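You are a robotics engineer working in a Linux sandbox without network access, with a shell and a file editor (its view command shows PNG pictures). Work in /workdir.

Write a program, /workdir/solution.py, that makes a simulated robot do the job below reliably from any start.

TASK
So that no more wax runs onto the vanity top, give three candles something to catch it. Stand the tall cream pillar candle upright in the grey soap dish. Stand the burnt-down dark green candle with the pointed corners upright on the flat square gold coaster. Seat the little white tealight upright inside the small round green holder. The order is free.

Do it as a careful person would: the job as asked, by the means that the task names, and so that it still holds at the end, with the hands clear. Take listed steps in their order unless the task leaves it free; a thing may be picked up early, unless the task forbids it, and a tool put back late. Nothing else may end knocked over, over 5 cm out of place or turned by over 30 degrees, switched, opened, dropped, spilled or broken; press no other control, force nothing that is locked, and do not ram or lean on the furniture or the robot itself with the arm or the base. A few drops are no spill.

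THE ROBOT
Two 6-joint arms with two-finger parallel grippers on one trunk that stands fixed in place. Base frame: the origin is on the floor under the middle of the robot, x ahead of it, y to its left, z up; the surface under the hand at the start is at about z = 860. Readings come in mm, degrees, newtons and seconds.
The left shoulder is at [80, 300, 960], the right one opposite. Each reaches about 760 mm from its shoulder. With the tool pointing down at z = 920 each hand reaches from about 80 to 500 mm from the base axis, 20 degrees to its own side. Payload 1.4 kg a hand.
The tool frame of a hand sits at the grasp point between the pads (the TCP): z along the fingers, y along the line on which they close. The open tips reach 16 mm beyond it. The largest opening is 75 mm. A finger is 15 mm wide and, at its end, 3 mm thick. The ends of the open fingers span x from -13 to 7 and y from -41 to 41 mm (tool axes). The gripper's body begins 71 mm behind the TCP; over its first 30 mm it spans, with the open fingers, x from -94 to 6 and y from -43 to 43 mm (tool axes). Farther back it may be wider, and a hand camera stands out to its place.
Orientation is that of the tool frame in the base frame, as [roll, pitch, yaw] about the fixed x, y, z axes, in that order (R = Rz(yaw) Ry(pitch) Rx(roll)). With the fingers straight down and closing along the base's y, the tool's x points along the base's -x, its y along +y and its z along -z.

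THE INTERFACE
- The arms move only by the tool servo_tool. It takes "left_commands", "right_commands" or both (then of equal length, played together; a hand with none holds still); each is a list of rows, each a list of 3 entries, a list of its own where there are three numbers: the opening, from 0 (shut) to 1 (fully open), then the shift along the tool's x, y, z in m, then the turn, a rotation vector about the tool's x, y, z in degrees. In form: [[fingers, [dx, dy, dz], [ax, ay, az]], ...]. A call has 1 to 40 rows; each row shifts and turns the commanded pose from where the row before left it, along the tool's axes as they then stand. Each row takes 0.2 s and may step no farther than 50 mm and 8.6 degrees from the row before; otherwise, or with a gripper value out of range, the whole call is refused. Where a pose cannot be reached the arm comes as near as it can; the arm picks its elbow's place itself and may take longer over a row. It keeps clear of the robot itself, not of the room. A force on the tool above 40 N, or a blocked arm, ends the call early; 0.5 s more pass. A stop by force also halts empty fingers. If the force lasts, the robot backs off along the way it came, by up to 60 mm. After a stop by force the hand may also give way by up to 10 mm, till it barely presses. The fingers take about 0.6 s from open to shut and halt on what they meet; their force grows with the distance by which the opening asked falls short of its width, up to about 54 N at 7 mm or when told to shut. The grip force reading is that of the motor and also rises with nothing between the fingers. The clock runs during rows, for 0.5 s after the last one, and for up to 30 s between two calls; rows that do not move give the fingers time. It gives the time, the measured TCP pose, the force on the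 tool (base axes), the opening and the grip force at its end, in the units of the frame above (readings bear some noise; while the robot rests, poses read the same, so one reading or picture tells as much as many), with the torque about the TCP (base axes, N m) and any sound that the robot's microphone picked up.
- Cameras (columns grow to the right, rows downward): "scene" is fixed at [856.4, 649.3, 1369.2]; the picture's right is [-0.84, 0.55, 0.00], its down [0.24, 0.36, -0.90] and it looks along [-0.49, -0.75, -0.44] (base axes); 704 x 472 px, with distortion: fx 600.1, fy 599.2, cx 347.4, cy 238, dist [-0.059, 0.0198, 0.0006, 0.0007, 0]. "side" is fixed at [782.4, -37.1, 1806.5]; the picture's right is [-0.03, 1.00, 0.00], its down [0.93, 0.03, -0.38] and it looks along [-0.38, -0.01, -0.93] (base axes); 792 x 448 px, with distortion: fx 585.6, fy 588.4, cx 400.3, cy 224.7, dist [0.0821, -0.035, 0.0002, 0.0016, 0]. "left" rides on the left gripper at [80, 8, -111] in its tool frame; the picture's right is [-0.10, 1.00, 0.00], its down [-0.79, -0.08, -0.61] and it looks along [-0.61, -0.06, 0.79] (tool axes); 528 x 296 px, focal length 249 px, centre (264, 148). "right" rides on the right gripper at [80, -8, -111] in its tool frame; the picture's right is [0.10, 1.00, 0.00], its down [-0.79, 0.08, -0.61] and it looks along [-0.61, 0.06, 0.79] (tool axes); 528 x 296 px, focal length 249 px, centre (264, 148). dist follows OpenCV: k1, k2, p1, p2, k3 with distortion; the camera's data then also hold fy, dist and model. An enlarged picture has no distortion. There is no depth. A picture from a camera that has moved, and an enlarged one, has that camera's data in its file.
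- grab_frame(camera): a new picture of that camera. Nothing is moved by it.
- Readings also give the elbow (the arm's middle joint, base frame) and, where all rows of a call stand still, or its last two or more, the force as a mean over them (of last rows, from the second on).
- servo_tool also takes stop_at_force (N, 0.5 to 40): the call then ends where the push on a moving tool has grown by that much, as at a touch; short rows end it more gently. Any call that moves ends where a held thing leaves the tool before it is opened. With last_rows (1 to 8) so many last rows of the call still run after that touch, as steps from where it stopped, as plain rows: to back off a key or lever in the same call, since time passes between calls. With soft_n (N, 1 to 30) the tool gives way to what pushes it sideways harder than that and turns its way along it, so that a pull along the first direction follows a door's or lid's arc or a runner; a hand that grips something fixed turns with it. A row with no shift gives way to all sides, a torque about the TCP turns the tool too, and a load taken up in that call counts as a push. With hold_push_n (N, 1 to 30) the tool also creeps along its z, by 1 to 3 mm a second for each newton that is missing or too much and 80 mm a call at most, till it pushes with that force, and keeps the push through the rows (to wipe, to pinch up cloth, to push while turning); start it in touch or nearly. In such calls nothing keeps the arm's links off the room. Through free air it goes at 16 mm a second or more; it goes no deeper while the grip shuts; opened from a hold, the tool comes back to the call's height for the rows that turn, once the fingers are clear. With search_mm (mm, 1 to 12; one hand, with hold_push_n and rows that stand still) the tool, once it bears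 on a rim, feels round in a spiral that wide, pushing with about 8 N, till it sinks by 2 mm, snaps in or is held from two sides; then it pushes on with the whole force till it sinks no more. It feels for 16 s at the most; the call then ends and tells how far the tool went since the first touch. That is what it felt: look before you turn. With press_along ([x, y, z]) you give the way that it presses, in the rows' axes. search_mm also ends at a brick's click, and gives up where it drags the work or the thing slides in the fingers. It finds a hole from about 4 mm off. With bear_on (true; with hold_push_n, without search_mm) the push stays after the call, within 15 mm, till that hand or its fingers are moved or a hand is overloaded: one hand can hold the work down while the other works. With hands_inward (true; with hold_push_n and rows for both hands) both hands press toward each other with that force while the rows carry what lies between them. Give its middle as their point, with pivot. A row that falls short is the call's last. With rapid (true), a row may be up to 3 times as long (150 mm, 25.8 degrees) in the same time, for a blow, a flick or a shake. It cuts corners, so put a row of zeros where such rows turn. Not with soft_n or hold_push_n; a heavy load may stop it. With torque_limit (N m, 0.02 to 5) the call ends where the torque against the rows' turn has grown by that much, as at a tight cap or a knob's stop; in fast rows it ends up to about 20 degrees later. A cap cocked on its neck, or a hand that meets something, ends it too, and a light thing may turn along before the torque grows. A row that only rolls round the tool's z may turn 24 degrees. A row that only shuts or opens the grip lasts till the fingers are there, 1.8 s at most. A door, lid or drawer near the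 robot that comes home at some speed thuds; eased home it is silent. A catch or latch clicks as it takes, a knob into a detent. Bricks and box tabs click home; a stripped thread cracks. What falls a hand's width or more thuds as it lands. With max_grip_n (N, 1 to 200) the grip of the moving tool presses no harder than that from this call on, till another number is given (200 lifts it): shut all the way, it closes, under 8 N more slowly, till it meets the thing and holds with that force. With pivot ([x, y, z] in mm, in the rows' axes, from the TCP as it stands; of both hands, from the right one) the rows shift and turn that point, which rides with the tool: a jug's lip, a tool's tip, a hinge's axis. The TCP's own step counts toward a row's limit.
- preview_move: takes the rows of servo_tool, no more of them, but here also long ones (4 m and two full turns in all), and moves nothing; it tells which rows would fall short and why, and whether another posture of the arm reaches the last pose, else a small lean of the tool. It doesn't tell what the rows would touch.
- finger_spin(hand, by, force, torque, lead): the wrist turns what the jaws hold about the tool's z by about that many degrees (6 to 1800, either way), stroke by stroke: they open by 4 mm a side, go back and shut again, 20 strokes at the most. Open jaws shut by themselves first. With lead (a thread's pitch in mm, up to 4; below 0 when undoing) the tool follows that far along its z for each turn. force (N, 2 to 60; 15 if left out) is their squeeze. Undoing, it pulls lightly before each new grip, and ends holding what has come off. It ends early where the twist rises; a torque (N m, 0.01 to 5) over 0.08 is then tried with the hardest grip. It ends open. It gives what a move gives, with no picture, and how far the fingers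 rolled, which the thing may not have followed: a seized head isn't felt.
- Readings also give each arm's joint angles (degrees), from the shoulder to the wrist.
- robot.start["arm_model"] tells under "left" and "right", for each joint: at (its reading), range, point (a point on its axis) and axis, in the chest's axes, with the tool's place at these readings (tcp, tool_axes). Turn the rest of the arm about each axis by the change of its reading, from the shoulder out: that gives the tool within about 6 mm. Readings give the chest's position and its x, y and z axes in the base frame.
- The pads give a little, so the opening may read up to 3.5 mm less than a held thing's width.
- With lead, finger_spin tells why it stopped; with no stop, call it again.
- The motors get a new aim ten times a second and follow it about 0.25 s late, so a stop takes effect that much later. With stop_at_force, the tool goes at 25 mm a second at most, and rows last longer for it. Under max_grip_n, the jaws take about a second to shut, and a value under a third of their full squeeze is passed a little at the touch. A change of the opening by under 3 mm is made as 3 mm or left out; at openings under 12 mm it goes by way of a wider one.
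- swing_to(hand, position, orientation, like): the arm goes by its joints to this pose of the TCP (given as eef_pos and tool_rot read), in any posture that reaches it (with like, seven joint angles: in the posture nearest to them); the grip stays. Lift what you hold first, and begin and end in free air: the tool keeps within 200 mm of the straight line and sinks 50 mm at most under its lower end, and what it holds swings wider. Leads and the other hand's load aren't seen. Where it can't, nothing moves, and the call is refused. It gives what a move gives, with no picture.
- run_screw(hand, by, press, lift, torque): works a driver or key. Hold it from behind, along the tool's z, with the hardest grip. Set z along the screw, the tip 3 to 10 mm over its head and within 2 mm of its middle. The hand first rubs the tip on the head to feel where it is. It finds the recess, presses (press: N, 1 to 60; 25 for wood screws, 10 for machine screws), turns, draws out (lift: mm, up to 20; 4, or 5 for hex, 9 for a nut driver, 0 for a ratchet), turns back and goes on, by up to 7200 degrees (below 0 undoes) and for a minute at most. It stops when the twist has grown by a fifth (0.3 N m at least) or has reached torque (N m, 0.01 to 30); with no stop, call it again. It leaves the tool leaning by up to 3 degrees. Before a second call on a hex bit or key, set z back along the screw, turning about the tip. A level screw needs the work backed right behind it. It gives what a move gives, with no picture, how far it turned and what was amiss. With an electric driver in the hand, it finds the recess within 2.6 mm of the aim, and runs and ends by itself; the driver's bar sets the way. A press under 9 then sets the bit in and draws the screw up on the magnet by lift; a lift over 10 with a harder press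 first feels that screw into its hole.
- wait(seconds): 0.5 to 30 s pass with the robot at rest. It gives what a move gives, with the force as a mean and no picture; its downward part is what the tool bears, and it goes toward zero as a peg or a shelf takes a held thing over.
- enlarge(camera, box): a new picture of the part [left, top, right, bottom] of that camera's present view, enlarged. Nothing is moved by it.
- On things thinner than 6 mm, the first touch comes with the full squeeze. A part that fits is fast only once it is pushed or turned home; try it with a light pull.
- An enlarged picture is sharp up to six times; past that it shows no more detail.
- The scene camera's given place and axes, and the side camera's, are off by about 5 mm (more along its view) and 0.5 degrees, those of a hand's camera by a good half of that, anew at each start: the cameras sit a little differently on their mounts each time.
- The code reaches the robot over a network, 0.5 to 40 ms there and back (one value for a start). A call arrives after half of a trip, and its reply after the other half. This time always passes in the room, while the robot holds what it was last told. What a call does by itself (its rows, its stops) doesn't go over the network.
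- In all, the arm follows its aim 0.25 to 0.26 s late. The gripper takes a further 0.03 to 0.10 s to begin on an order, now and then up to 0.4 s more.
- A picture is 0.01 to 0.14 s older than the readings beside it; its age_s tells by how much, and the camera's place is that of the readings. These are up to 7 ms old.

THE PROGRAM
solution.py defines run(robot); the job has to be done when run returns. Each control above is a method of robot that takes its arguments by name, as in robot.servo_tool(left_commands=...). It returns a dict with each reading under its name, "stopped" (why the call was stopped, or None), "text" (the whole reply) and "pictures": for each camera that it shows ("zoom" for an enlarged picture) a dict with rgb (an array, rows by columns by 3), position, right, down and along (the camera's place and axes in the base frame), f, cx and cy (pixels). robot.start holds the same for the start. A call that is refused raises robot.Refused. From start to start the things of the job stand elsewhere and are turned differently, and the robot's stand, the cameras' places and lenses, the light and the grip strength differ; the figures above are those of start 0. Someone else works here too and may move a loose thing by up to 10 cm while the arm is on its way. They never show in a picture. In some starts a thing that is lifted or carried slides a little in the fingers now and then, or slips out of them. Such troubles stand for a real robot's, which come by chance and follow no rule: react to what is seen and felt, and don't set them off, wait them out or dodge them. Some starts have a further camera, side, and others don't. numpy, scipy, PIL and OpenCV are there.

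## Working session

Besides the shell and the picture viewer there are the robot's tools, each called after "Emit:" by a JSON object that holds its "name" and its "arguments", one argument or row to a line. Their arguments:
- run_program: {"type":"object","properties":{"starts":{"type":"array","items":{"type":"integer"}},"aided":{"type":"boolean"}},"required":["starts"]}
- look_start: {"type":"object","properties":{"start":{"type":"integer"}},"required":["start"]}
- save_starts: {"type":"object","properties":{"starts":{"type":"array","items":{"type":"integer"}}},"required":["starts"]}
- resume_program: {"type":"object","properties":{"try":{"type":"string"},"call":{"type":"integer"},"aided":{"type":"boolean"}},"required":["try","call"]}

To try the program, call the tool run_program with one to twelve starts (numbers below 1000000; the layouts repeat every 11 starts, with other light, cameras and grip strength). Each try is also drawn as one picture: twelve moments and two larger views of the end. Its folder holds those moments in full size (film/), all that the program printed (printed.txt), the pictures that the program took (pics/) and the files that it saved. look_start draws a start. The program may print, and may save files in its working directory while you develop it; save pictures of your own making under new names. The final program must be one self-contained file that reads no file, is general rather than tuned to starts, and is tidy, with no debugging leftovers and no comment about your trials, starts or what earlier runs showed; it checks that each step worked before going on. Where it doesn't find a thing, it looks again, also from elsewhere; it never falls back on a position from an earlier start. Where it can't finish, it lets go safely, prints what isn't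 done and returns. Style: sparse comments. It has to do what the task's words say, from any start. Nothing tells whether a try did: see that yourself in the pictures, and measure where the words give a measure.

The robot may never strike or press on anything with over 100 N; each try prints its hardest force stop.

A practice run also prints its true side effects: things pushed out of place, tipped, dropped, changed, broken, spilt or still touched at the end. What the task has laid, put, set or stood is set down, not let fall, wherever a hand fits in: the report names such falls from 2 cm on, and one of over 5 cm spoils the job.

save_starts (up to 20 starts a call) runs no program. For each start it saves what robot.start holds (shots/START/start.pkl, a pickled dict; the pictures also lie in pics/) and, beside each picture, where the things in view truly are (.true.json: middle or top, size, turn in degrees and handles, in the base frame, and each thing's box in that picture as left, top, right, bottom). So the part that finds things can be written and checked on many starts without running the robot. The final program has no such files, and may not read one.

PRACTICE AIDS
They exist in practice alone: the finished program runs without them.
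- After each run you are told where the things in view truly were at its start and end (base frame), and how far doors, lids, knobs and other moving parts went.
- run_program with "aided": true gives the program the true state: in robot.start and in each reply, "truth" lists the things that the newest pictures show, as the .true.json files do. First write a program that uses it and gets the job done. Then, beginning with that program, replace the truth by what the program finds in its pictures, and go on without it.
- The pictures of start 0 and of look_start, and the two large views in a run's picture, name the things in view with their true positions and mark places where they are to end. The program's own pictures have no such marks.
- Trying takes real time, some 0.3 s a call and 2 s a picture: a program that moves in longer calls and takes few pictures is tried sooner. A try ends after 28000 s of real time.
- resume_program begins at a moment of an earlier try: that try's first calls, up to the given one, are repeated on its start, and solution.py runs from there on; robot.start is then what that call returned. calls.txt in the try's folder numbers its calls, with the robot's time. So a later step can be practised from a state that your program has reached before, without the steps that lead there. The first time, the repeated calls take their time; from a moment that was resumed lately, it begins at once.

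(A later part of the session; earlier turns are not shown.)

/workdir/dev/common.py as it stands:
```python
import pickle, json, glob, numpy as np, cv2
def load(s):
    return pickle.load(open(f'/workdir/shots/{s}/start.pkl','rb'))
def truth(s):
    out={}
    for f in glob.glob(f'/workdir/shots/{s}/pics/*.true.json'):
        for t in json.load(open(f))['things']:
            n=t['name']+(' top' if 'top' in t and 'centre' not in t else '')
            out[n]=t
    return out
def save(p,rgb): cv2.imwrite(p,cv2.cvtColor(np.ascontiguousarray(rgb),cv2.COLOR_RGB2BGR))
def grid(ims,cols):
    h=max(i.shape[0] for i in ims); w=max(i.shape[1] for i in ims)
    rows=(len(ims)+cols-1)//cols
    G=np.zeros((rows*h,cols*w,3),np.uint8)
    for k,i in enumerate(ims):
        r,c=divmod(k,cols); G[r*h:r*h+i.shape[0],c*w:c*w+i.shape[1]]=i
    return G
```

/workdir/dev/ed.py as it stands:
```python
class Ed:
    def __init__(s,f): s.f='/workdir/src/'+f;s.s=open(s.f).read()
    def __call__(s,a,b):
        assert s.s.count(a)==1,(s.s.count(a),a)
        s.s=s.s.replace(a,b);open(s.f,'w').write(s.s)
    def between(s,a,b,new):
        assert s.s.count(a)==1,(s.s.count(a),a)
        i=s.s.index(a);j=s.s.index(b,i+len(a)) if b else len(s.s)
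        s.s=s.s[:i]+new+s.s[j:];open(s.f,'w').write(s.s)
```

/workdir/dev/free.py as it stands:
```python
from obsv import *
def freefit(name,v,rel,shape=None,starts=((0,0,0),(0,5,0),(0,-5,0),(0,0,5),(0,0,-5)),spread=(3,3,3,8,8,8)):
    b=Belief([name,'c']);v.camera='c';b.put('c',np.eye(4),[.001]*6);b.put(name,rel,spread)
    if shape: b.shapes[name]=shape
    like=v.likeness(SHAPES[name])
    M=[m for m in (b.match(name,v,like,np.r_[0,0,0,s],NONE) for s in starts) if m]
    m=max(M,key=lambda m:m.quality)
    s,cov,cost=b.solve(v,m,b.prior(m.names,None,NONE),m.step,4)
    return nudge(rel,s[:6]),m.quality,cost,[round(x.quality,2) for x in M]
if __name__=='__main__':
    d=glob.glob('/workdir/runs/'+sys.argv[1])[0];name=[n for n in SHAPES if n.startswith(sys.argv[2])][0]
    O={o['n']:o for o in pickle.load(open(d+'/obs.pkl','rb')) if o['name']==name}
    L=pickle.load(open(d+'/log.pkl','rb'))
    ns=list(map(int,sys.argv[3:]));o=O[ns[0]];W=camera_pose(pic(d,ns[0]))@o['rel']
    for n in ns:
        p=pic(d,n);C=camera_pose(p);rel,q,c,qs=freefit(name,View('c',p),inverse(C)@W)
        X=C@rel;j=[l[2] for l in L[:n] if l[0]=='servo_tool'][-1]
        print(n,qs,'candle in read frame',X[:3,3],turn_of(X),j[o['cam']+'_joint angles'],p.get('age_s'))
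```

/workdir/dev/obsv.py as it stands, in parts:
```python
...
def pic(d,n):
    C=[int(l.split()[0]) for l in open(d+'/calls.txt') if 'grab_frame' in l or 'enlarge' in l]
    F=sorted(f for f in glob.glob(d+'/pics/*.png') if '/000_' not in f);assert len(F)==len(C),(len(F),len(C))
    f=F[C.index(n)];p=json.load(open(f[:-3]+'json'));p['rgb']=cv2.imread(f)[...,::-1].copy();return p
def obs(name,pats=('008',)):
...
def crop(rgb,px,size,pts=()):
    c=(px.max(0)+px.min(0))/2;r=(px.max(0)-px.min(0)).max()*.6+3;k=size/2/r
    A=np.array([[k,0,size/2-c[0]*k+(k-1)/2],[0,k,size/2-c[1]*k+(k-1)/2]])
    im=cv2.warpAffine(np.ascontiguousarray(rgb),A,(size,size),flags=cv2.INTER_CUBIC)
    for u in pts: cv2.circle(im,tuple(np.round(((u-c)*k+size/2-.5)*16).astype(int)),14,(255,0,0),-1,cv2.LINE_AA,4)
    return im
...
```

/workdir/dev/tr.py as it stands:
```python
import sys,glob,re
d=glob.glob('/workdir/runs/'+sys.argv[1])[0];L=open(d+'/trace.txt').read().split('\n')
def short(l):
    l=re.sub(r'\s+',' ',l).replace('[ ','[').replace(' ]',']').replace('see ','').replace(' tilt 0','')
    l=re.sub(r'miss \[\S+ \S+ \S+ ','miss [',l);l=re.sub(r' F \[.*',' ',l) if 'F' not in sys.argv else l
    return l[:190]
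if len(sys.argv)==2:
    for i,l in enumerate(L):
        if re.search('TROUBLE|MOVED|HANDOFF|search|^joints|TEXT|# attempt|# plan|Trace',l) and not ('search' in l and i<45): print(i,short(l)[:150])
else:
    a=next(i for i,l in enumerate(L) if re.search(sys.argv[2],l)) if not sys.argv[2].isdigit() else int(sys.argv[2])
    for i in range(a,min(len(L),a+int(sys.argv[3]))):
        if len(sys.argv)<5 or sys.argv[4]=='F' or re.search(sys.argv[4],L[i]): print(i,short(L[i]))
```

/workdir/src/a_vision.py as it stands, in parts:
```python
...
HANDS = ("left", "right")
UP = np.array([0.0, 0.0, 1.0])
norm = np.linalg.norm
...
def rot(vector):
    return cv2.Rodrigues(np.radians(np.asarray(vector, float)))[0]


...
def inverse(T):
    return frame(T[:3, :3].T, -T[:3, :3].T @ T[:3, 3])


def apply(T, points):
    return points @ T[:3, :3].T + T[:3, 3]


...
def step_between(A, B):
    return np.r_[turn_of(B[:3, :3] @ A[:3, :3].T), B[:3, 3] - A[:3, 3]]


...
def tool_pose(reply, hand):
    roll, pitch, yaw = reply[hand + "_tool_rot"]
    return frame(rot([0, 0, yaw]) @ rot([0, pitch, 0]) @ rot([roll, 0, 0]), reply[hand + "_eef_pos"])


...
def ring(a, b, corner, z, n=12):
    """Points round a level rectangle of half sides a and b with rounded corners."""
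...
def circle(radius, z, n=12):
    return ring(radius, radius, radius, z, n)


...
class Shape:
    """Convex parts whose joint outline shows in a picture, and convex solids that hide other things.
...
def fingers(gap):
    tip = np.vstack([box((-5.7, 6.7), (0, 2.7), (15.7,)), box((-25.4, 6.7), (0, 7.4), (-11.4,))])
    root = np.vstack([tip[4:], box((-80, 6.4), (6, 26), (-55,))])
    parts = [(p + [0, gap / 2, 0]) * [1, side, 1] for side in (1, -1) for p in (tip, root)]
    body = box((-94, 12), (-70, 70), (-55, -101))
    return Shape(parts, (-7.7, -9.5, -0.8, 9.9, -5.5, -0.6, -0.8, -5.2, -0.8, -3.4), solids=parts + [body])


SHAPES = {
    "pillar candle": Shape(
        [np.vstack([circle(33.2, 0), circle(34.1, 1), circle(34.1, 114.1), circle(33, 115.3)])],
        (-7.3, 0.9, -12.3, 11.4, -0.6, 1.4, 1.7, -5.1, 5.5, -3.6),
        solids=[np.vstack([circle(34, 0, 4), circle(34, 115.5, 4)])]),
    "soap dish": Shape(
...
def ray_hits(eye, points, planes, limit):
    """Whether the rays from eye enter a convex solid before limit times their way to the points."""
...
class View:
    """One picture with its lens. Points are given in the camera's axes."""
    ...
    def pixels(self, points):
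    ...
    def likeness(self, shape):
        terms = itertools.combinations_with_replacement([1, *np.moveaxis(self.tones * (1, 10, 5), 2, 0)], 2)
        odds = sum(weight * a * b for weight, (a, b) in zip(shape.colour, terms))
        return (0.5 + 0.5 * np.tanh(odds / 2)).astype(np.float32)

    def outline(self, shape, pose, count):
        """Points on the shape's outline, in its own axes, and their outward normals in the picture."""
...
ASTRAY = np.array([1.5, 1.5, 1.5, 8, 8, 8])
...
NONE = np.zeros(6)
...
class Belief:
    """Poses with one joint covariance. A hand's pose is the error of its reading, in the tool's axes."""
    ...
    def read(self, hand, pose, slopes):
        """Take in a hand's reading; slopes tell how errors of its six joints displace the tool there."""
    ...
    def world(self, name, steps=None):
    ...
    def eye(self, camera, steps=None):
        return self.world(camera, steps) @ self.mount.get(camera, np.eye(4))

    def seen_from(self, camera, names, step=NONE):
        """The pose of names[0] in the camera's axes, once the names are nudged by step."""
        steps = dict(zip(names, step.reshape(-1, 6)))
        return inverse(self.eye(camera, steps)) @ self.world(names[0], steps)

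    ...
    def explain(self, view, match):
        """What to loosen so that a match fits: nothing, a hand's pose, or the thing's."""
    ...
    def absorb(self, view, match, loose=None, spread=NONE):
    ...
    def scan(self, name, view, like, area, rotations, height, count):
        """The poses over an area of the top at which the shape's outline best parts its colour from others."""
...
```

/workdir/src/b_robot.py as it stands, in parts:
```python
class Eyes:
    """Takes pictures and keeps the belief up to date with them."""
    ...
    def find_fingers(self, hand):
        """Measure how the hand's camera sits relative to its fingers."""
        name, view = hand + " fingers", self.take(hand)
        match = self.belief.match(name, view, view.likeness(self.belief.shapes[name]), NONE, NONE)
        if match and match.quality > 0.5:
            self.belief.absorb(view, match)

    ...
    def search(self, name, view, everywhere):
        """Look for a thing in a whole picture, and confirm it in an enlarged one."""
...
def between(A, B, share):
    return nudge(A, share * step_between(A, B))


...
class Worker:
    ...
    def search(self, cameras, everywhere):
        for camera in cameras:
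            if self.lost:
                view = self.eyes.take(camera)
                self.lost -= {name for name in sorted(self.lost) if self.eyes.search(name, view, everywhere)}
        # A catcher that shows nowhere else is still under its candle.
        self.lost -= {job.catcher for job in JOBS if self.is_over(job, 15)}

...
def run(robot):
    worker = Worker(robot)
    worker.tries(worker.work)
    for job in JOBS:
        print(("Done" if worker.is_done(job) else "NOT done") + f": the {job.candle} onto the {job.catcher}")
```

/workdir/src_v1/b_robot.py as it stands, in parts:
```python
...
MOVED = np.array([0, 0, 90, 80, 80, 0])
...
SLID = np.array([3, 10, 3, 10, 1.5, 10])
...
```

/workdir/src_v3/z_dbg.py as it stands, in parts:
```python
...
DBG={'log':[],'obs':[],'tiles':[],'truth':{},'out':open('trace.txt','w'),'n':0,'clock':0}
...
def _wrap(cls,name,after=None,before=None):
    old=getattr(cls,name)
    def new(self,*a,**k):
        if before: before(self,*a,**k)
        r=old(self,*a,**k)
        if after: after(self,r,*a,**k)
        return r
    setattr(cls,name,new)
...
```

View /tmp/a.png

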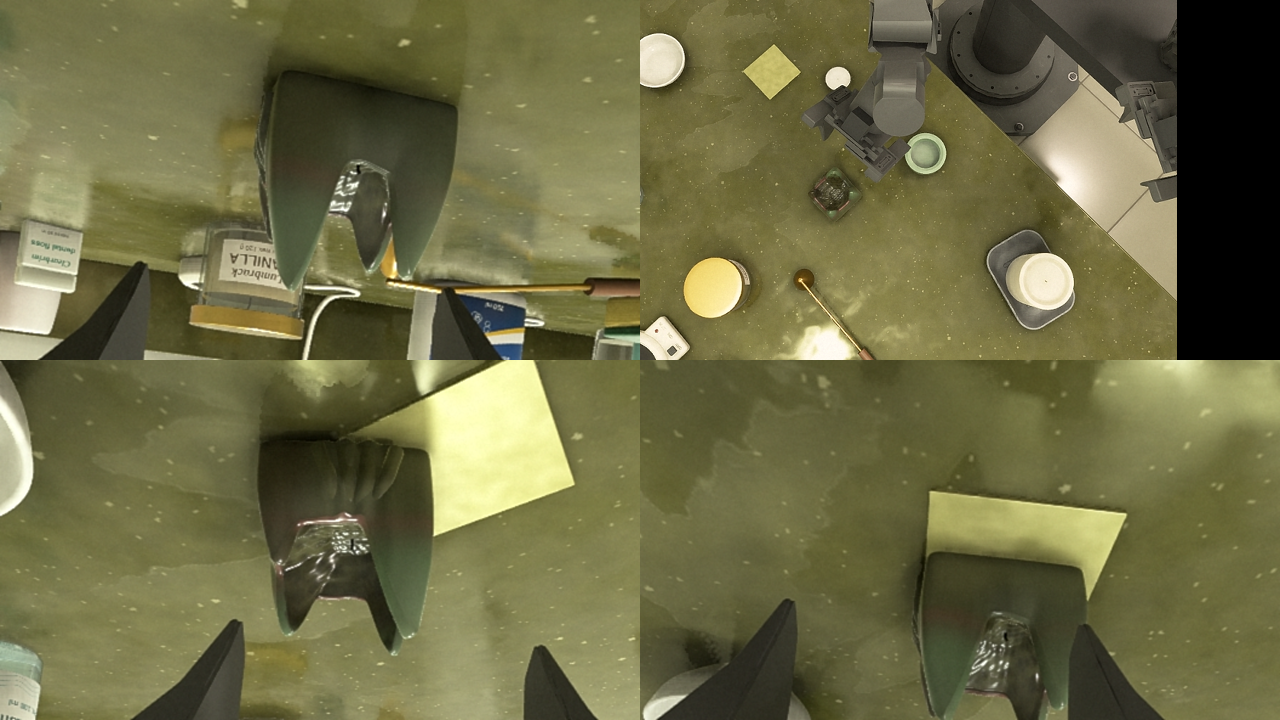

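```bash
cd /workdir/dev; python - <<'EOF'
from ed import Ed
r=Ed('z_dbg.py')
r("_wrap(Eyes,'locate',_loc)","""_wrap(Eyes,'locate',_loc,_snap)""")
r("def _loc(self,ok,name,view,*a):\n","""def _snap(self,name,view,*a):
    b=self.belief;DBG['snap']=dict(n=DBG['n'],name=name,cam=view.camera,args=a,t=len(DBG['tiles']),cov=b.cov.copy(),slot=b.slot,pose=dict(b.pose),parent=dict(b.parent),reading=dict(b.reading),mount=dict(b.mount),
      shapes={k:(s.parts,s.colour,s.period,s.slack,s.solids) for k,s in b.shapes.items() if s is not SHAPES.get(k)},truth=dict(DBG['truth']))
def _loc(self,ok,name,view,*a):
    if not ok or DBG['m'].quality<.75 or DBG['moved']: DBG.setdefault('snaps',[]).append({**DBG['snap'],'ok':ok,'q':DBG['m'] and DBG['m'].quality})
""")
r("    pickle.dump(DBG['obs'],open('obs.pkl','wb'))","    pickle.dump(DBG['obs'],open('obs.pkl','wb'));pickle.dump(DBG.get('snaps',[]),open('snaps.pkl','wb'))")
EOF
cat > replay.py <<'EOF'
# replay.py RUN SRCDIR : re-run logged replies through the code that made them; writes snaps.pkl into the run's folder
import sys,glob,pickle,json,os,cv2,numpy as np,shutil
d=glob.glob('/workdir/runs/'+sys.argv[1])[0];src=sys.argv[2]
L=pickle.load(open(d+'/log.pkl','rb'));F=iter(sorted(f for f in glob.glob(d+'/pics/*.png') if '/000_' not in f))
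class R:
    class Refused(Exception): pass
    def __init__(s):
        s.start=L[0][2];s.i=0
        for c,p in s.start['pictures'].items(): p['rgb']=cv2.imread(d+'/pics/000_%s.png'%c)[...,::-1].copy()
    def __getattr__(s,k):
        def f(**kw):
            s.i+=1
            if L[s.i][0]!=k: raise RuntimeError('diverged at %d'%s.i)
            r=L[s.i][2]
            for p in r['pictures'].values(): p['rgb']=cv2.imread(next(F))[...,::-1].copy()
            return r
        return f
w='/tmp/replay_'+os.path.basename(d);os.makedirs(w,exist_ok=True);os.chdir(w)
exec(open(src+'/a_vision.py').read()+open(src+'/b_robot.py').read()+open('/workdir/src/z_dbg.py').read())
run(R());shutil.copy('snaps.pkl',d)
EOF
time python replay.py 014_start35 /workdir/src_v3 | tail -5; diff /tmp/replay_014_start35/trace.txt ../runs/014_start35/trace.txt | head -5
```

```text
Hitch: the green candle is no longer where it was
Done: the pillar candle onto the soap dish
Done: the green candle onto the coaster
Done: the tealight onto the holder
calls 507 pics 274 clock 633.7 cpu 244
real	4m8.476s
user	4m4.484s
sys	0m1.237s
```

```bash
cd /workdir/dev; cat > snap.py <<'EOF'
# snap.py RUN [name-prefix] [cam] [t0 t1] : run the present locate() on stored moments
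from obsv import *
import time
exec(open('/workdir/src/b_robot.py').read())
TN={'pillar candle':'pillar candle','soap dish':'soap dish','green candle':'burnt-down candle','coaster':'candle coaster','tealight':'tealight','holder':'tealight holder'}
def eyes_of(s):
    e=Eyes.__new__(Eyes);b=e.belief=Belief(list(s['slot']))
    b.cov=s['cov'].copy();b.pose=dict(s['pose']);b.parent=dict(s['parent']);b.reading=dict(s['reading']);b.mount=s['mount']
    b.shapes.update({k:Shape(*v) for k,v in s['shapes'].items()});return e
def snaps(run):
    for d in sorted(glob.glob('/workdir/runs/'+run)):
        if os.path.exists(d+'/snaps.pkl'):
            for s in pickle.load(open(d+'/snaps.pkl','rb')): s['d']=d;yield s
import os
if __name__=='__main__':
    a=sys.argv[1:]+['']*5;np.set_printoptions(precision=1);ims=[]
    for s in snaps(a[0]):
        if not s['name'].startswith(a[1]) or not s['cam'].startswith(a[2]) or (a[3] and not int(a[3])<=s['t']<=int(a[4])): continue
        e=eyes_of(s);b=e.belief;p=pic(s['d'],s['n']);v=View(s['cam'],p);got={};bm=e.best_match;ex=b.explain
        e.best_match=lambda *x:got.setdefault('m',bm(*x));b.explain=lambda *x:got.setdefault('x',ex(*x))
        t0=time.time();ok=e.locate(s['name'],v,*s['args']);m=got['m'];t=s['truth'].get(TN[s['name']]);W=b.world(s['name'])
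        print('t%d'%s['t'],s['name'][:6],s['cam'],'held'*bool(b.parent[s['name']]),'was',s['ok'],'%.2f'%(s['q'] or 0),'now',ok,m and '%.2f c%.2f'%(m.quality,m.cover),got.get('x',[''])[0] or '',t and apply(W,np.array([0,0,t['size'][2]/2]))-t['centre'],step_between(np.eye(4),b.pose[s['cam']]) if s['cam'] in HANDS and ok else '','%.1fs'%(time.time()-t0))
        px=v.pixels(apply(b.seen_from(s['cam'],[s['name']]),v.outline(b.shapes[s['name']],b.seen_from(s['cam'],[s['name']]),60)[0]))
        ims.append(crop((255*(p['rgb']/255)**.7).astype(np.uint8),px,260,px))
    save('/tmp/a.png',grid(ims[:18],6))
EOF
python - <<'EOF'
from ed import Ed
r=Ed('b_robot.py')
r.between('''    def best_match(self, name, view, expected):''','''    def find_fingers(self, hand):''','''    def guesses(self, name, view, like):
        """Batches of steps from which to match a thing, ever farther from the expected pose."""
        belief, shape = self.belief, self.belief.shapes[name]
        pose, parent = belief.pose[name], belief.parent[name]
        yield [NONE]
        if parent:
            yield [np.r_[0, 0, 0, -belief.world(parent)[2, :3] * depth] for depth in (-6, 8, 16, 26)]
            return
        turns = sorted(np.arange(-shape.period / 2, shape.period / 2, 15), key=abs) or [0]
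        # A hand's camera may be higher or lower than it reads.
        for rise in (0, 12, -12, 24, -24) if view.camera in HANDS else (0,):
            poses = belief.scan(name, view, like, pose[:2, 3] + [[-55], [55]],
                                [rot(UP * t) @ pose[:3, :3] for t in (turns[:1] if rise else turns)],
                                pose[2, 3] + rise, 2 if rise else 2 + shape.period // 120)
            yield [step_between(pose, other) for other in poses]

    def best_match(self, name, view, expected):
        belief = self.belief
        like = view.likeness(belief.shapes[name])
        freedom = SLID if belief.parent[name] else MOVED + ASTRAY * (view.camera in HANDS)

        def match_from(start):
            match = belief.match(name, view, like, start, freedom)
            # Edges alone will do for a thing where it is expected, as it may lie in shadow.
            if match and not (expected and norm(match.step[3:6]) < 8):
                return match._replace(quality=match.quality * min(1, match.colour / 0.5))
            return match

        def merit(match):
            change = norm(match.step[:3]) / 400 + norm(match.step[3:6]) / 400
            return match.quality * min(1, match.cover + 0.5) - min(change, 0.1)

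        best = None
        for starts in self.guesses(name, view, like):
            best = max(filter(None, [best, *map(match_from, starts)]), key=merit, default=None)
            if best and best.quality > 0.8:
                return best
        if best and best.quality > 0.4:
            axes = (belief.pose[name] @ inverse(belief.seen_from(view.camera, [name])))[:3, :2].T
            starts = [best.step + np.pad(shift, (3, len(best.step) - 6)) for shift in (*4 * axes, *-4 * axes)]
            best = max(filter(None, [best, *map(match_from, starts)]), key=merit)
        return best

    def locate(self, name, view, expected=True, confirmed=False):
        match = self.best_match(name, view, expected)
        if not match or match.quality < 0.55 or match.quality * match.cover < 0.25:
            return False
        loose, spread = self.belief.explain(view, match)
        # It takes a clear match to overturn what was believed; shadows cut false rims out of a held tealight.
        needed = 0.85 if name == "tealight" and self.belief.parent[name] else 0.95 - 0.3 * match.cover
        if (loose or not expected) and match.quality < needed:
            return False
        self.belief.absorb(view, match, loose, spread)
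        return True

''')
EOF
python snap.py 014_start35 green right 140 170;  python snap.py 014_start35 green right 300 400
```

```text
t146 green  right  was False 0.57 now True 0.83 c1.00  [-4.1  3.6 -0.1] [  1.2   3.7  -2.2  12.1 -11.6  11.6] 1.3s
t147 green  right  was False 0.56 now True 0.81 c1.00  [-3.7  3.8 -0.1] [  1.    2.2  -2.4  13.6 -11.8  11. ] 1.2s
t151 green  right  was False 0.57 now True 0.82 c1.00  [-3.8  3.5 -0.1] [  0.9   2.6  -2.5  13.2 -12.1  11.2] 1.3s
t152 green  right  was False 0.51 now True 0.84 c1.00  [-4.1  3.3 -0.1] [  1.1   3.9  -2.3  12.6 -11.9  11.4] 1.1s
t156 green  right  was False 0.51 now True 0.84 c1.00  [-4.2  3.1 -0.1] [  1.    4.5  -2.4  12.1 -12.2  11.3] 2.0s
t157 green  right  was False 0.34 now True 0.80 c0.92  [-4.   3.9 -0.1] [ 0.5  4.6 -2.1 14.5 -8.6 10.8] 2.6s
t160 green  right  was False 0.32 now True 0.77 c0.92  [-4.   3.2 -0.1] [ 0.4  4.8 -1.9 14.4 -9.3 10.9] 2.5s
t161 green  right  was False 0.47 now True 0.73 c0.88  [-5.   4.2 -0.1] [-0.9  3.4 -2.9 13.  -6.1  8.1] 2.4s
t164 green  right  was False 0.31 now True 0.80 c0.88  [-4.5  3.2 -0.1] [-0.9  3.3 -2.9 12.7 -7.2  8.8] 2.4s
t165 green  right held was False 0.34 now False 0.34 c0.96  [-12.8   9.4   0.2]  0.6s
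t169 green  right held was False 0.30 now False 0.30 c0.98  [-19.6  15.3  19.4]  0.8s
t170 green  right held was False 0.30 now False 0.30 c0.95  [-17.3  11.5  19. ]  0.5s
t310 green  right  was False 0.55 now True 0.77 c0.78 right [ 2.4  0.2 -2.2] [ 0.4 -3.2 -0.9 11.8 -9.6 14.1] 2.4s
t311 green  right  was False 0.52 now True 0.76 c0.81 right [ 2.4  0.2 -2.2] [ 0.3 -3.  -1.  11.6 -9.7 14.2] 2.7s
t313 green  right  was False 0.43 now True 0.82 c0.78 right [ 2.6  0.  -2.2] [ 0.9 -0.1 -0.6  8.5 -9.1 13.3] 3.0s
t314 green  right  was False 0.42 now True 0.77 c0.74 right [ 2.7  0.1 -2.2] [ -1.   -2.4  -1.5   8.9 -11.3  13.4] 2.1s
t317 green  right  was False 0.41 now False 0.70 c0.72 right [ 2.2 -0.3 -2.2]  2.1s
t318 green  right  was False 0.49 now False 0.56 c0.63 right [-7.8  0.7 -2.2]  2.2s
t320 green  right  was False 0.47 now False 0.60 c0.67 right [-7.8  0.7 -2.2]  2.3s
t322 green  right  was False 0.07 now False 0.25 c1.00  [-8.7 -0.  -2.2]  0.5s
t351 green  right  was False 0.30 now False 0.48 c1.00  [ 0.7 -1.1 -2.1]  1.8s
t352 green  right  was False 0.32 now False 0.68 c0.61 right [ 0.7 -1.1 -2.1]  1.6s
t354 green  right  was False 0.34 now False 0.77 c0.54 right [ 0.7 -1.1 -2.1]  1.4s
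t356 green  right  was False 0.07 now False 0.46 c1.00  [ 0.7 -1.1 -2.1]  0.9s
t385 green  right  was False 0.25 now False 0.49 c1.00  [ 0.8 -0.8 -2.1]  1.7s
t386 green  right  was False 0.26 now False 0.47 c0.94  [ 0.8 -0.8 -2.1]  1.9s
t388 green  right  was False 0.25 now False 0.56 c0.85 right [ 0.4 -1.3 -2.1]  1.8s
t389 green  right  was False 0.11 now False 0.51 c0.80  [ 0.4 -1.3 -2.1]  1.5s
t391 green  right  was False 0.21 now True 0.72 c0.52  [ 1.8 -0.7 -2.1] [ -0.1  -8.6  -2.9  20.6 -16.    1.1] 1.7s
t392 green  right  was False 0.19 now False 0.38 c0.64  [-13.6   0.7  -1.1]  1.4s
t394 green  right  was False 0.21 now False 0.36 c0.70  [-13.6   0.7  -1.1]  1.1s
t396 green  right  was False 0.55 now False 0.49 c0.66  [-12.7   0.9  -1.1]  1.9s
```

```bash
cd /workdir/dev; python - <<'EOF'
from ed import Ed
r=Ed('b_robot.py')
r("def locate(self, name, view, expected=True, confirmed=False):","def locate(self, name, view, expected=True):")
EOF
python tr.py 014_start34 70 62 "soap|#" | cut -c1-150; python tr.py 014_start34 165 64 "soap|#" | cut -c1-110 | head -24
```

```text
72  t37 c41 soap d scene q0.62 c0.62 k0.4 ok [549. 309.7 859.6] yaw88 lean0.1 d0.5 err [6. 3.7 -0.4] 
76  t39 c45 soap d scene q0.63 c0.59 k0.4 ok [549.7 309.6 859.6] yaw89 lean0.1 d0.7 err [6.7 3.6 -0.4] 
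79  t41 c48 soap d scene q0.49 c0.69 k0.3 FAIL [549.7 309.6 859.6] yaw89 lean0.1 d0.0 err [6.7 3.6 -0.4] 
80  t42 c50 soap d scene q0.32 c0.69 k0.3 FAIL [548.2 304.3 860.] yaw88 lean0.1 d0.0 err [5.2 -1.7 0.] 
81  t43 c51 soap d scene q0.47 c0.50 k0.4 FAIL [541.3 314.6 860.] yaw18 lean0.1 d0.0 err [-1.7 8.6 0.] 
82  search soap dish scene False
83  search soap dish left False
84  t44 c54 soap d right q0.57 c0.81 k0.6 FAIL [561.9 289.2 860.] yaw88 lean0.1 d0.0 err [18.9 -16.8 -0.] 
85  t45 c55 soap d right q0.77 c0.79 k0.7 ok [635.6 405.6 860.] yaw13 lean0.1 d62.6 err [92.6 99.6 0.] H [1.9 -5.4 -3.3 -9.3 -8.9 -0.9]
86  search soap dish right True
87 # TROUBLE the soap dish is out of this grip's reach
88 # set_aside left pillar candle [590.6 120. 860.]
89 # lower left [566.2 195.4 858.]
100 # let_go left pillar candle
101 # withdraw left pillar candle
108  t47 c71 soap d left q0.11 c0.69 k0.3 FAIL [635.6 405.6 860.] yaw13 lean0.1 d0.0 err [92.6 99.6 0.] 
110 # park left
113  t49 c74 soap d scene q0.06 c1.00 k0.0 FAIL [635.6 405.6 860.] yaw13 lean0.1 d0.0 err [92.6 99.6 0.] 
114  t50 c75 soap d left q0.10 c1.00 k0.4 FAIL [635.6 405.6 860.] yaw13 lean0.1 d0.0 err [92.6 99.6 0.] 
115 # survey
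121  t56 c76 soap d scene q0.06 c0.86 k0.2 FAIL [635.6 405.6 860.] yaw13 lean0.1 d0.0 err [92.6 99.6 0.] 
122  t57 c77 soap d left q0.00 c1.00 k0.0 FAIL [635.6 405.6 860.] yaw13 lean0.1 d0.0 err [92.6 99.6 0.] 
123  t58 c79 soap d scene q0.59 c0.46 k0.4 FAIL [546.6 306.4 860.] yaw83 lean0.0 d0.0 err [3.6 0.4 -0.] 
124  t59 c80 soap d scene q0.36 c0.50 k0.4 FAIL [558. 304.8 860.] yaw108 lean0.1 d0.0 err [15. -1.2 -0.] 
125  search soap dish scene False
126  t60 c82 soap d left q0.94 c1.00 k0.9 ok [549.3 310.3 860.] yaw88 lean0.1 d3.8 err [6.3 4.3 -0.] H [0.3 -0.4 -0.2 -2.2 7. -3.]
127  search soap dish left True
128  t61 c83 soap d scene q0.74 c0.46 k0.4 ok [552. 308.6 859.9] yaw89 lean0.1 d3.2 err [9. 2.6 -0.1] 
129 # done? pillar candle False [-113.9 -19.6 -7.7] lean 1.7
130 # attempt pillar candle
166 # carry left pillar candle [551.3 307. 898.4]
169  t83 c107 soap d scene q0.57 c0.72 k0.3 ok [551.5 305.5 859.9] yaw89 lean0.1 d1.5 err [8.5 -0.5 -0.1] 
172  t85 c110 soap d scene q0.59 c0.76 k0.3 ok [551.9 304.8 859.9] yaw89 lean0.2 d0.8 err [9. -1.2 -0.1] 
175  t87 c113 soap d scene q0.50 c0.76 k0.4 FAIL [552. 304.8 859.9] yaw89 lean0.2 d0.0 err [9. -1.2 -0.1] 
176  t88 c115 soap d scene q0.47 c0.76 k0.5 FAIL [552. 304.3 860.] yaw90 lean0.0 d0.0 err [9. -1.7 0.] 
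177  t89 c116 soap d scene q0.47 c0.76 k0.5 FAIL [561.9 298.7 860.] yaw55 lean0.1 d0.0 err [18.9 -7.3 0.] 
178  search soap dish scene False
179  search soap dish left False
180  t90 c119 soap d right q0.42 c0.72 k0.6 FAIL [614.8 353.1 860.] yaw40 lean0.1 d0.0 err [71.8 47.1 -0.] 
181  t91 c120 soap d right q0.36 c0.72 k0.7 FAIL [621.9 343.4 860.] yaw0 lean0.1 d0.0 err [78.9 37.4 -0.] 
182  search soap dish right False
185  t93 c123 soap d scene q0.49 c0.78 k0.4 FAIL [552. 304.8 859.9] yaw89 lean0.2 d0.0 err [9. -1.2 -0.1] 
186  t94 c125 soap d scene q0.39 c0.78 k0.6 FAIL [550.9 306. 860.] yaw87 lean0.1 d0.0 err [7.9 0. -0.] 
187  t95 c126 soap d scene q0.46 c0.78 k0.5 FAIL [559.7 300.7 860.] yaw51 lean0.1 d0.0 err [16.7 -5.3 0.] 
188  search soap dish scene False
189  search soap dish left False
190  t96 c129 soap d right q0.34 c0.72 k0.6 FAIL [611.1 355.1 860.] yaw27 lean0.0 d0.0 err [68.1 49.1 0.] 
191  t97 c130 soap d right q0.54 c0.68 k0.7 FAIL [624.6 379.7 860.] yaw87 lean0.0 d0.0 err [81.6 73.7 -0.] 
192  search soap dish right False
195  t99 c133 soap d scene q0.47 c0.76 k0.4 FAIL [552. 304.8 859.9] yaw89 lean0.2 d0.0 err [9. -1.2 -0.1] 
196  t100 c135 soap d scene q0.47 c0.75 k0.5 FAIL [550.9 304.9 860.] yaw89 lean0.1 d0.0 err [7.8 -1.1 -0.] 
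197  t101 c136 soap d scene q0.33 c0.75 k0.6 FAIL [559.4 301.3 860.] yaw52 lean0.0 d0.0 err [16.4 -4.7 0.] 
198  search soap dish scene False
199  search soap dish left False
```

```bash
cd /workdir/dev; python - <<'EOF'
from obsv import *
d='/workdir/runs/014_start34'
T=pickle.load(open(d+'/tiles.pkl','rb'))
top=np.hstack([cv2.imdecode(T[i],1) for i in (37,41,45,58,87,99)])
ims=[cv2.resize(pic(d,n)['rgb'],(600,360),interpolation=cv2.INTER_CUBIC) for n in (49,53)]
save('/tmp/a.png',np.vstack([top,np.hstack(ims)]))
EOF
```

```text
(no output)
```

View /tmp/a.png

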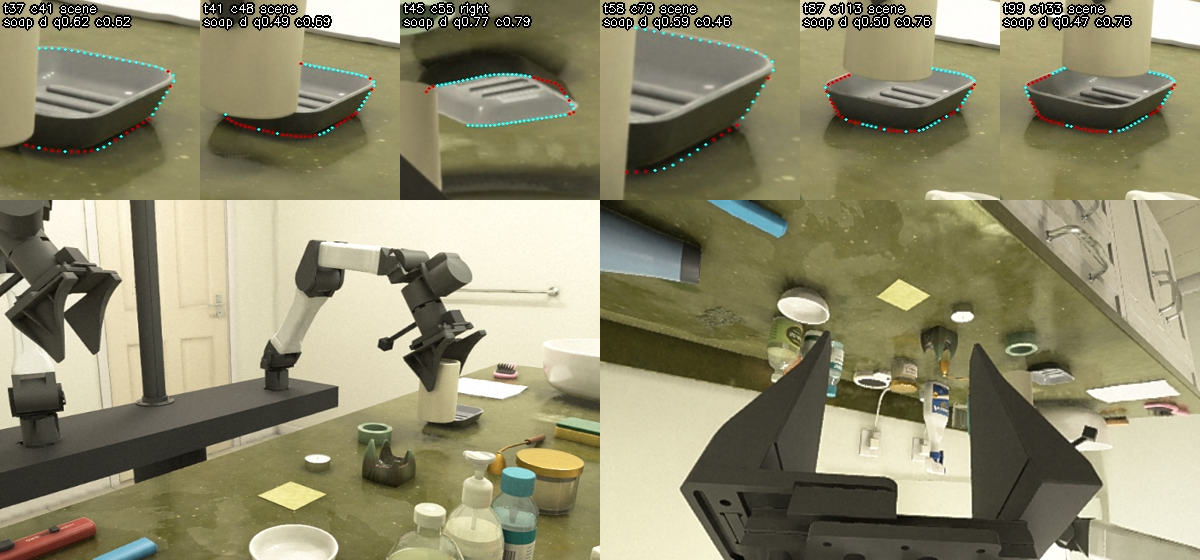

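```bash
cd /workdir/dev; cat > rim.py <<'EOF'
from free import *
name=sys.argv[1]
sh=SHAPES[name]
alt={'soap dish':lambda:Shape([ring(62.2,44.6,25,23.4)],sh.colour,sh.period,sh.slack,sh.solids),'holder':lambda:Shape([circle(30,26)],sh.colour,0,sh.slack,sh.solids)}[name]()
rows=[]
for d in sorted(glob.glob('/workdir/runs/01[134]*')):
    O=[o for o in pickle.load(open(d+'/obs.pkl','rb')) if o['name']==name and o['cover']>.93];last={}
    for o in O:
        e=inverse(o['rel'])[:3,3]
        if o['cam'] in last and norm(e-last[o['cam']])<60: continue
        last[o['cam']]=e;v=View('c',pic(d,o['n']))
        a,qa,_,_=freefit(name,v,o['rel'],None,((0,0,0),),(.5,.5,.5,2,2,2));b,qb,_,_=freefit(name,v,o['rel'],alt,((0,0,0),),(.5,.5,.5,2,2,2))
        rows.append((np.degrees(np.arcsin(e[2]/norm(e))),norm(e),qa,qb,*(inverse(a)@b)[:3,3]))
R=np.array(rows)
for lo,hi in ((0,15),(15,22),(22,30),(30,45),(45,60),(60,90)):
    k=(R[:,0]>=lo)&(R[:,0]<hi)
    if k.any(): print(lo,hi,k.sum(),'sil',np.percentile(R[k,2],[0,20,50]),'rim',np.percentile(R[k,3],[0,20,50]),'max',np.percentile(R[k,2:4].max(1),[0,20,50]),'diff',R[k,4:].mean(0),R[k,4:].std(0))
EOF
python rim.py "soap dish" & python rim.py holder > /tmp/h.txt; wait; echo; cat /tmp/h.txt
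```

```text
15 22 1 sil [0.86 0.86 0.86] rim [0.94 0.94 0.94] max [0.94 0.94 0.94] diff [ 0.09 -0.05 -0.14] [0. 0. 0.]
22 30 1 sil [0.9 0.9 0.9] rim [0.95 0.95 0.95] max [0.95 0.95 0.95] diff [-0.29 -0.12 -0.12] [0. 0. 0.]
30 45 19 sil [0.81 0.9  0.91] rim [0.88 0.97 1.  ] max [0.92 0.97 1.  ] diff [-0.01  0.03 -0.07] [0.31 0.27 0.17]
45 60 6 sil [0.91 0.94 0.94] rim [0.98 0.99 0.99] max [0.98 0.99 0.99] diff [-0.06  0.04 -0.09] [0.1  0.1  0.08]
60 90 12 sil [0.92 0.99 1.  ] rim [0.92 0.99 1.  ] max [0.92 0.99 1.  ] diff [-0.    0.   -0.01] [0.01 0.01 0.02]
Traceback (most recent call last):
  File "/workdir/dev/rim.py", line 12, in <module>
    a,qa,_,_=freefit(name,v,o['rel'],None,((0,0,0),),(.5,.5,.5,2,2,2));b,qb,_,_=freefit(name,v,o['rel'],alt,((0,0,0),),(.5,.5,.5,2,2,2))
             ~~~~~~~^^^^^^^^^^^^^^^^^^^^^^^^^^^^^^^^^^^^^^^^^^^^^^^^^^
  File "/workdir/dev/free.py", line 6, in freefit
    M=[m for m in (b.match(name,v,like,np.r_[0,0,0,s],NONE) for s in starts) if m]
                  ^^^^^^^^^^^^^^^^^^^^^^^^^^^^^^^^^^^^^^^^^^^^^^^^^^^^^^^^^^
  File "/workdir/dev/free.py", line 6, in <genexpr>
    M=[m for m in (b.match(name,v,like,np.r_[0,0,0,s],NONE) for s in starts) if m]
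                   ~~~~~~~^^^^^^^^^^^^^^^^^^^^^^^^^^^^^^^^^
  File "<string>", line 391, in match
  File "<string>", line 341, in seen_from
  File "<string>", line 329, in world
numpy._core._exceptions._UFuncOutputCastingError: Cannot cast ufunc 'subtract' output from dtype('float64') to dtype('int64') with casting rule 'same_kind'
```

```bash
cd /workdir/dev; sed -i 's/np.r_\[0,0,0,s\]/np.r_[0.,0,0,s]/' free.py; python rim.py holder; sed -i "s/o\['cover'\]>.93/o['cover']>float(sys.argv[2])/" rim.py; python - <<'EOF'
from free import *
d='/workdir/runs/014_start34';name='soap dish';sh=SHAPES[name]
alt=Shape([ring(62.2,44.6,25,23.4)],sh.colour,sh.period,sh.slack,sh.solids)
for o in pickle.load(open(d+'/obs.pkl','rb')):
    if o['name']==name and o['cam']=='scene':
        v=View('c',pic(d,o['n']));e=inverse(o['rel'])[:3,3]
        a,qa,_,_=freefit(name,v,o['rel'],None,((0,0,0),),(.5,.5,.5,2,2,2));b,qb,_,_=freefit(name,v,o['rel'],alt,((0,0,0),),(.5,.5,.5,2,2,2))
        print(o['n'],'%.0f c%.2f'%(np.degrees(np.arcsin(e[2]/norm(e))),o['cover']),'%.2f %.2f'%(qa,qb),end=' | ')
EOF
```

```text
15 22 4 sil [0.8  0.84 0.88] rim [0.77 0.85 0.92] max [0.8  0.86 0.92] diff [-0.07 -0.32 -0.2 ] [0.13 0.26 0.06]
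22 30 20 sil [0.81 0.83 0.86] rim [0.88 0.95 0.96] max [0.88 0.95 0.96] diff [ 0.   -0.1  -0.08] [0.18 0.28 0.08]
30 45 32 sil [0.79 0.93 0.96] rim [0.86 0.94 0.97] max [0.94 0.96 0.97] diff [-0.15  0.18  0.08] [0.33 0.4  0.11]
45 60 19 sil [0.96 0.97 0.98] rim [0.95 0.96 0.97] max [0.96 0.97 0.99] diff [-0.34 -0.01  0.3 ] [0.11 0.24 0.05]
60 90 12 sil [0.69 0.88 0.9 ] rim [0.84 0.94 0.99] max [0.88 0.94 0.99] diff [-0.02  0.12  0.24] [0.23 0.29 0.09]
18 17 c0.53 0.38 0.52 | 20 17 c0.54 0.32 0.52 | 37 17 c0.60 0.46 0.60 | 41 17 c0.62 0.42 0.60 | 45 17 c0.59 0.41 0.52 | 83 17 c0.46 0.34 0.43 | 86 17 c0.47 0.31 0.41 | 103 17 c0.54 0.39 0.52 | 107 17 c0.72 0.42 0.55 | 110 18 c0.76 0.41 0.67 | 179 17 c0.74 0.54 0.69 | 181 17 c0.74 0.55 0.69 | 237 17 c0.74 0.54 0.68 | 239 17 c0.74 0.53 0.69 | 323 17 c0.74 0.53 0.68 | 
```

```bash
cd /workdir/dev; head -c 1500 t4.py; echo; ls ../shots | tr '\n' ' '; ls ../shots/3 ../shots/3/pics
```

```text
import sys,os,time; os.chdir('/tmp'); sys.path.insert(0,'/workdir'); sys.path.insert(0,'/workdir/dev')
from solution import *
from common import load,truth
def span(pose,base):
        wrist = apply(pose, np.array([-43.3, 0, -166.4])) - base
        out = np.r_[wrist[:2], 0] / norm(wrist[:2])
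        pitch = np.arctan2(pose[:3, 2] @ out, -pose[2, 2])
        ahead, above = norm(wrist[:2]) - 20 - 74 * np.sin(pitch), wrist[2] + 74 * np.cos(pitch)
        return np.hypot(ahead, above)
for base,azs in(([60,-300,960.],(0,6,12,16)),([60,300,960.],(0,-12))):
 for az in azs:
  print(base,az,[(t,[int(span(frame(tool_axes(az,t),[650,19.5,z]),base)) for z in(886,921,941)],int(Worker.camera_height(frame(tool_axes(az,t),[650,19.5,886])))) for t in(50,52,54,56,58)])

0 1 10 11 12 13 14 15 16 17 18 19 2 3 4 5 6 7 8 9 ../shots/3:
pics
start.pkl

../shots/3/pics:
000_left.json
000_left.png
000_left.true.json
000_right.json
000_right.png
000_right.true.json
000_scene.json
000_scene.png
000_scene.true.json
000_side.json
000_side.png
000_side.true.json
```

```bash
cd /workdir/dev; python - <<'EOF'
from ed import Ed
r=Ed('a_vision.py')
r("[np.vstack([ring(53.9, 36.5, 24.5, 2.6), ring(59.3, 40.8, 25, 14), ring(62.2, 44.6, 25, 23.4)])],","[ring(62.2, 44.6, 25, 23.4)],")
EOF
cat > srch.py <<'EOF'
from snap import *
name=sys.argv[1];out=[]
for d in sorted(glob.glob('/workdir/runs/'+sys.argv[2])):
    L=pickle.load(open(d+'/log.pkl','rb'));st=L[0][2]
    for c,p in st['pictures'].items(): p['rgb']=cv2.imread(d+'/pics/000_%s.png'%c)[...,::-1].copy()
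    n=next(i for i,l in enumerate(L) if l[0]=='grab_frame' and l[1]['camera']=='scene')
    class R: start=st
    e=Eyes(R)
    for h in HANDS: e.belief.reading[h]=tool_pose([l[2] for l in L[:n] if l[0]=='servo_tool'][-1],h);e.belief.shapes[h+' fingers']=fingers(75)
    v=View('scene',pic(d,n));e.take_of=lambda *a:v;qs=[];bm=e.best_match
    def f(*a): m=bm(*a);qs.append(m and round(m.quality,2));return m
    e.best_match=f
    ok=e.search(name,v,True);t=[t for t in st['truth'] if t['name']==TN[name]]
    out.append('%s %s %s %s'%(d[-7:],ok,[float(q or 0) for q in qs],ok and t and np.round(e.belief.world(name)[:2,3]-t[0]['centre'][:2])))
print(' | '.join(out))
EOF
python srch.py "soap dish" "01[134]*"
```

```text
_start1 True [1.0] [8. 9.] | start10 True [1.0] [2. 8.] | _start4 True [1.0] [ 1. -0.] | _start7 False [0.6800000071525574, 0.47999998927116394] False | _start8 True [0.9900000095367432] [ 5. -2.] | start22 True [0.7599999904632568] [  6. -34.] | start23 True [0.9599999785423279] [2. 9.] | start26 True [1.0] [ 1. -4.] | start27 True [0.7099999785423279] [22. 23.] | start28 True [1.0] [-6.  3.] | start31 True [1.0] [8. 4.] | start33 True [0.9399999976158142] [ -2. -22.] | start34 True [0.699999988079071] [-156.  262.] | start35 True [1.0] [-2. -1.] | start36 True [0.6499999761581421] [-146.   81.] | start37 True [0.9900000095367432] [-8. 17.] | start38 True [0.9399999976158142] [-1. -1.] | start39 True [0.9800000190734863] [-2.  5.] | start40 False [0.44999998807907104, 0.3799999952316284] False | start41 True [1.0] [ 1. 11.] | start42 True [0.8399999737739563] [17. 19.] | start43 True [1.0] [ 2. 13.]
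```

```bash
cd /workdir/dev; python - <<'EOF'
s=open('srch.py').read()
s=s.replace("print(' | '.join(out))","    if ok: rel=e.belief.seen_from('scene',[name]);px=v.pixels(apply(rel,v.outline(SHAPES[name],rel,40)[0]));ims.append(crop(v.rgb.astype(np.uint8),(px-px.mean(0))*1.8+px.mean(0),200,px))\nprint(' | '.join(out));save('/tmp/a.png',grid(ims,8))").replace("out=[]","out=[];ims=[]").replace("float(q or 0)","round(float(q or 0),2)")
open('srch.py','w').write(s)
EOF
python srch.py "soap dish" "01[34]_start[23][2467]"
```

```text
start22 True [0.76] [  6. -34.] | start26 True [1.0] [ 1. -4.] | start27 True [0.71] [22. 23.] | start34 True [0.7] [-156.  262.] | start36 True [0.65] [-146.   81.] | start37 True [0.99] [-8. 17.]
```

View /tmp/a.png

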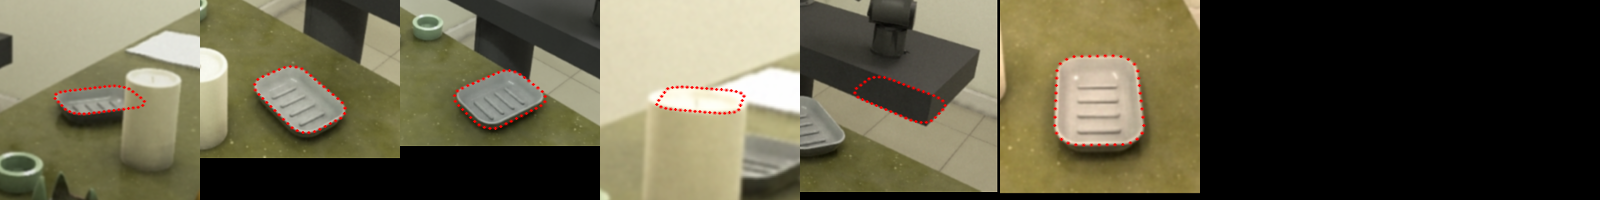

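```bash
cd /workdir/dev; python - <<'EOF'
from ed import Ed
r=Ed('a_vision.py')
r("""        [ring(62.2, 44.6, 25, 23.4)],
        (-8.4, -9.9, 2.1, 11.5, -4.3, 0.1, 3.7, -8.6, 1.3, -2.7), period=180, slack=0.5,""","""        [np.vstack([ring(62.2, 44.6, 25, 23.4), ring(62, 44.4, 25, 23)]),
         np.vstack([ring(53.9, 36.5, 24.5, 2.6), ring(59.3, 40.8, 25, 14)])],
        (-8.4, -9.9, 2.1, 11.5, -4.3, 0.1, 3.7, -8.6, 1.3, -2.7), period=180, slack=0.5, merged=False,""")
r('''    """Convex parts whose joint outline shows in a picture, and convex solids that hide other things.
''','''    """Convex parts whose outlines show in a picture, merged or one on another, and solids that hide things.
''')
r('''    def __init__(self, parts, colour, period=0, slack=0.3, solids=None):
        self.parts, self.colour, self.period, self.slack = parts, colour, period, slack''','''    def __init__(self, parts, colour, period=0, slack=0.3, solids=None, merged=True):
        self.parts, self.colour, self.period, self.slack, self.merged = parts, colour, period, slack, merged''')
r("free &= ~ray_hits(eye, beside, planes, np.inf)","free &= ~ray_hits(eye, beside, planes, np.inf if shape.merged else 1)")
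EOF
python srch.py "soap dish" "01[134]*"
```

```text
_start1 True [0.97] [ 8. 10.] | start10 True [0.93] [-0.  7.] | _start4 True [0.88] [ 1. -1.] | _start7 True [0.85] [ 0. -4.] | _start8 True [0.95] [ 6. -2.] | start22 False [0.64, 0.64] False | start23 True [0.85] [3. 9.] | start26 True [0.96] [-1. -4.] | start27 True [0.92] [-3.  2.] | start28 True [0.94] [-5.  2.] | start31 True [0.94] [8. 4.] | start33 True [0.83] [ -5. -16.] | start34 False [0.33, 0.51] False | start35 True [1.0] [-2. -1.] | start36 True [0.89] [1. 4.] | start37 True [0.97] [-8. 17.] | start38 True [0.77] [-1. -2.] | start39 True [0.84] [-4.  4.] | start40 True [0.93] [6. 2.] | start41 True [0.95] [-0. 10.] | start42 True [0.95] [5. 5.] | start43 True [0.95] [ 1. 10.]
```

View /tmp/a.png

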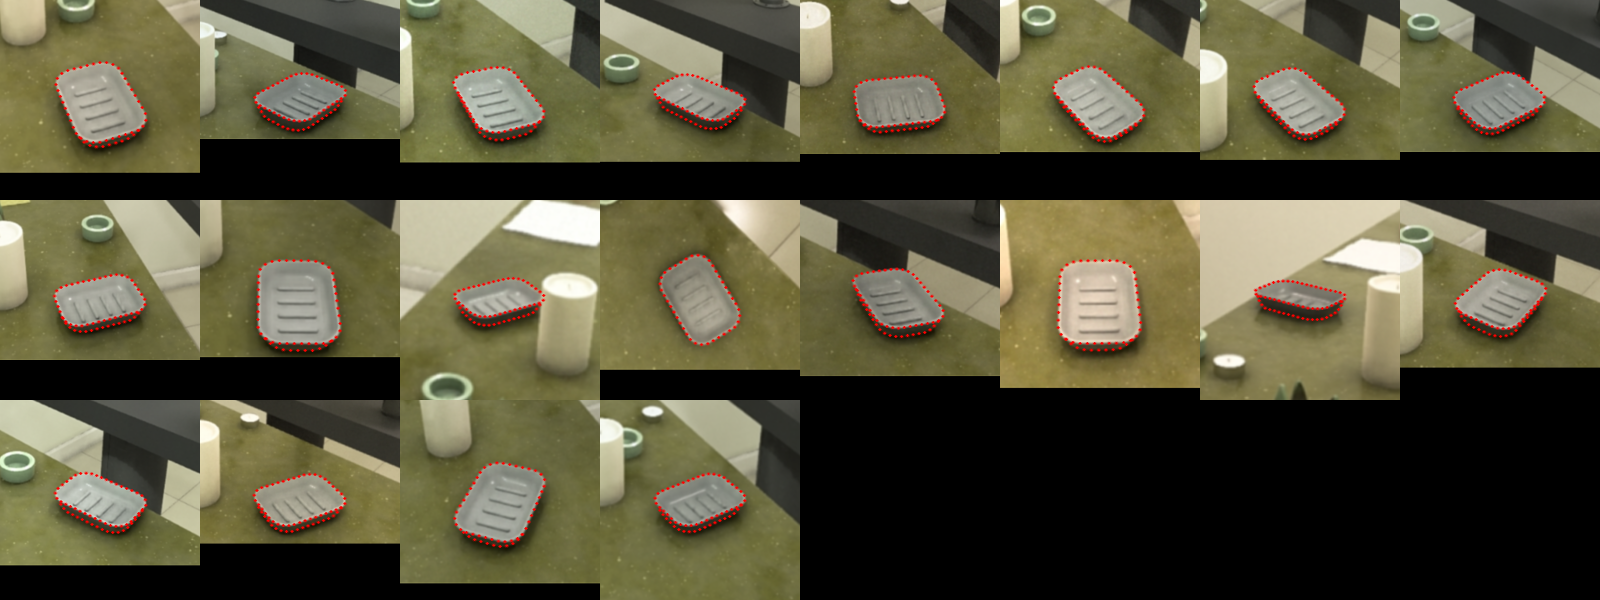

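```bash
cd /workdir/dev; python - <<'EOF'
import glob,re,numpy as np
np.set_printoptions(precision=1,suppress=True,linewidth=200)
J=[];H=[]
for d in sorted(glob.glob('/workdir/runs/01[134]*')):
    T=open(d+'/trace.txt').read().split('\n');h={'left':[],'right':[]}
    for i,l in enumerate(T):
        if l.startswith('joints'): J.append(np.array(l.split('[')[1][:-1].split(),float))
        m=re.search(r' (left|right) +q.* H \[(.*)\]',l)
        if m: h[m[1]].append((i,np.array(m[2].split(),float)))
        if l.startswith('# grip'): H.append(h[l.split()[2]][-1][1] if h[l.split()[2]] else np.zeros(6))
J=np.array(J);H=np.array(H)
print('joints',J.mean(0),J.std(0),abs(J).max(0));print('H',len(H),H.mean(0),H.std(0),abs(H).max(0))
EOF
```

```text
joints [-0.2  0.2 -0.1  0.5 -0.5 -0.3] [0.5 0.3 0.3 1.  1.  1.8] [1.2 0.9 1.  3.  3.2 4.3]
H 69 [-0.8  0.9  0.4  3.3  1.3  0.4] [1.3 1.4 2.7 4.8 5.2 3.8] [ 5.6  3.8  8.3 16.5 10.7  9.5]
```

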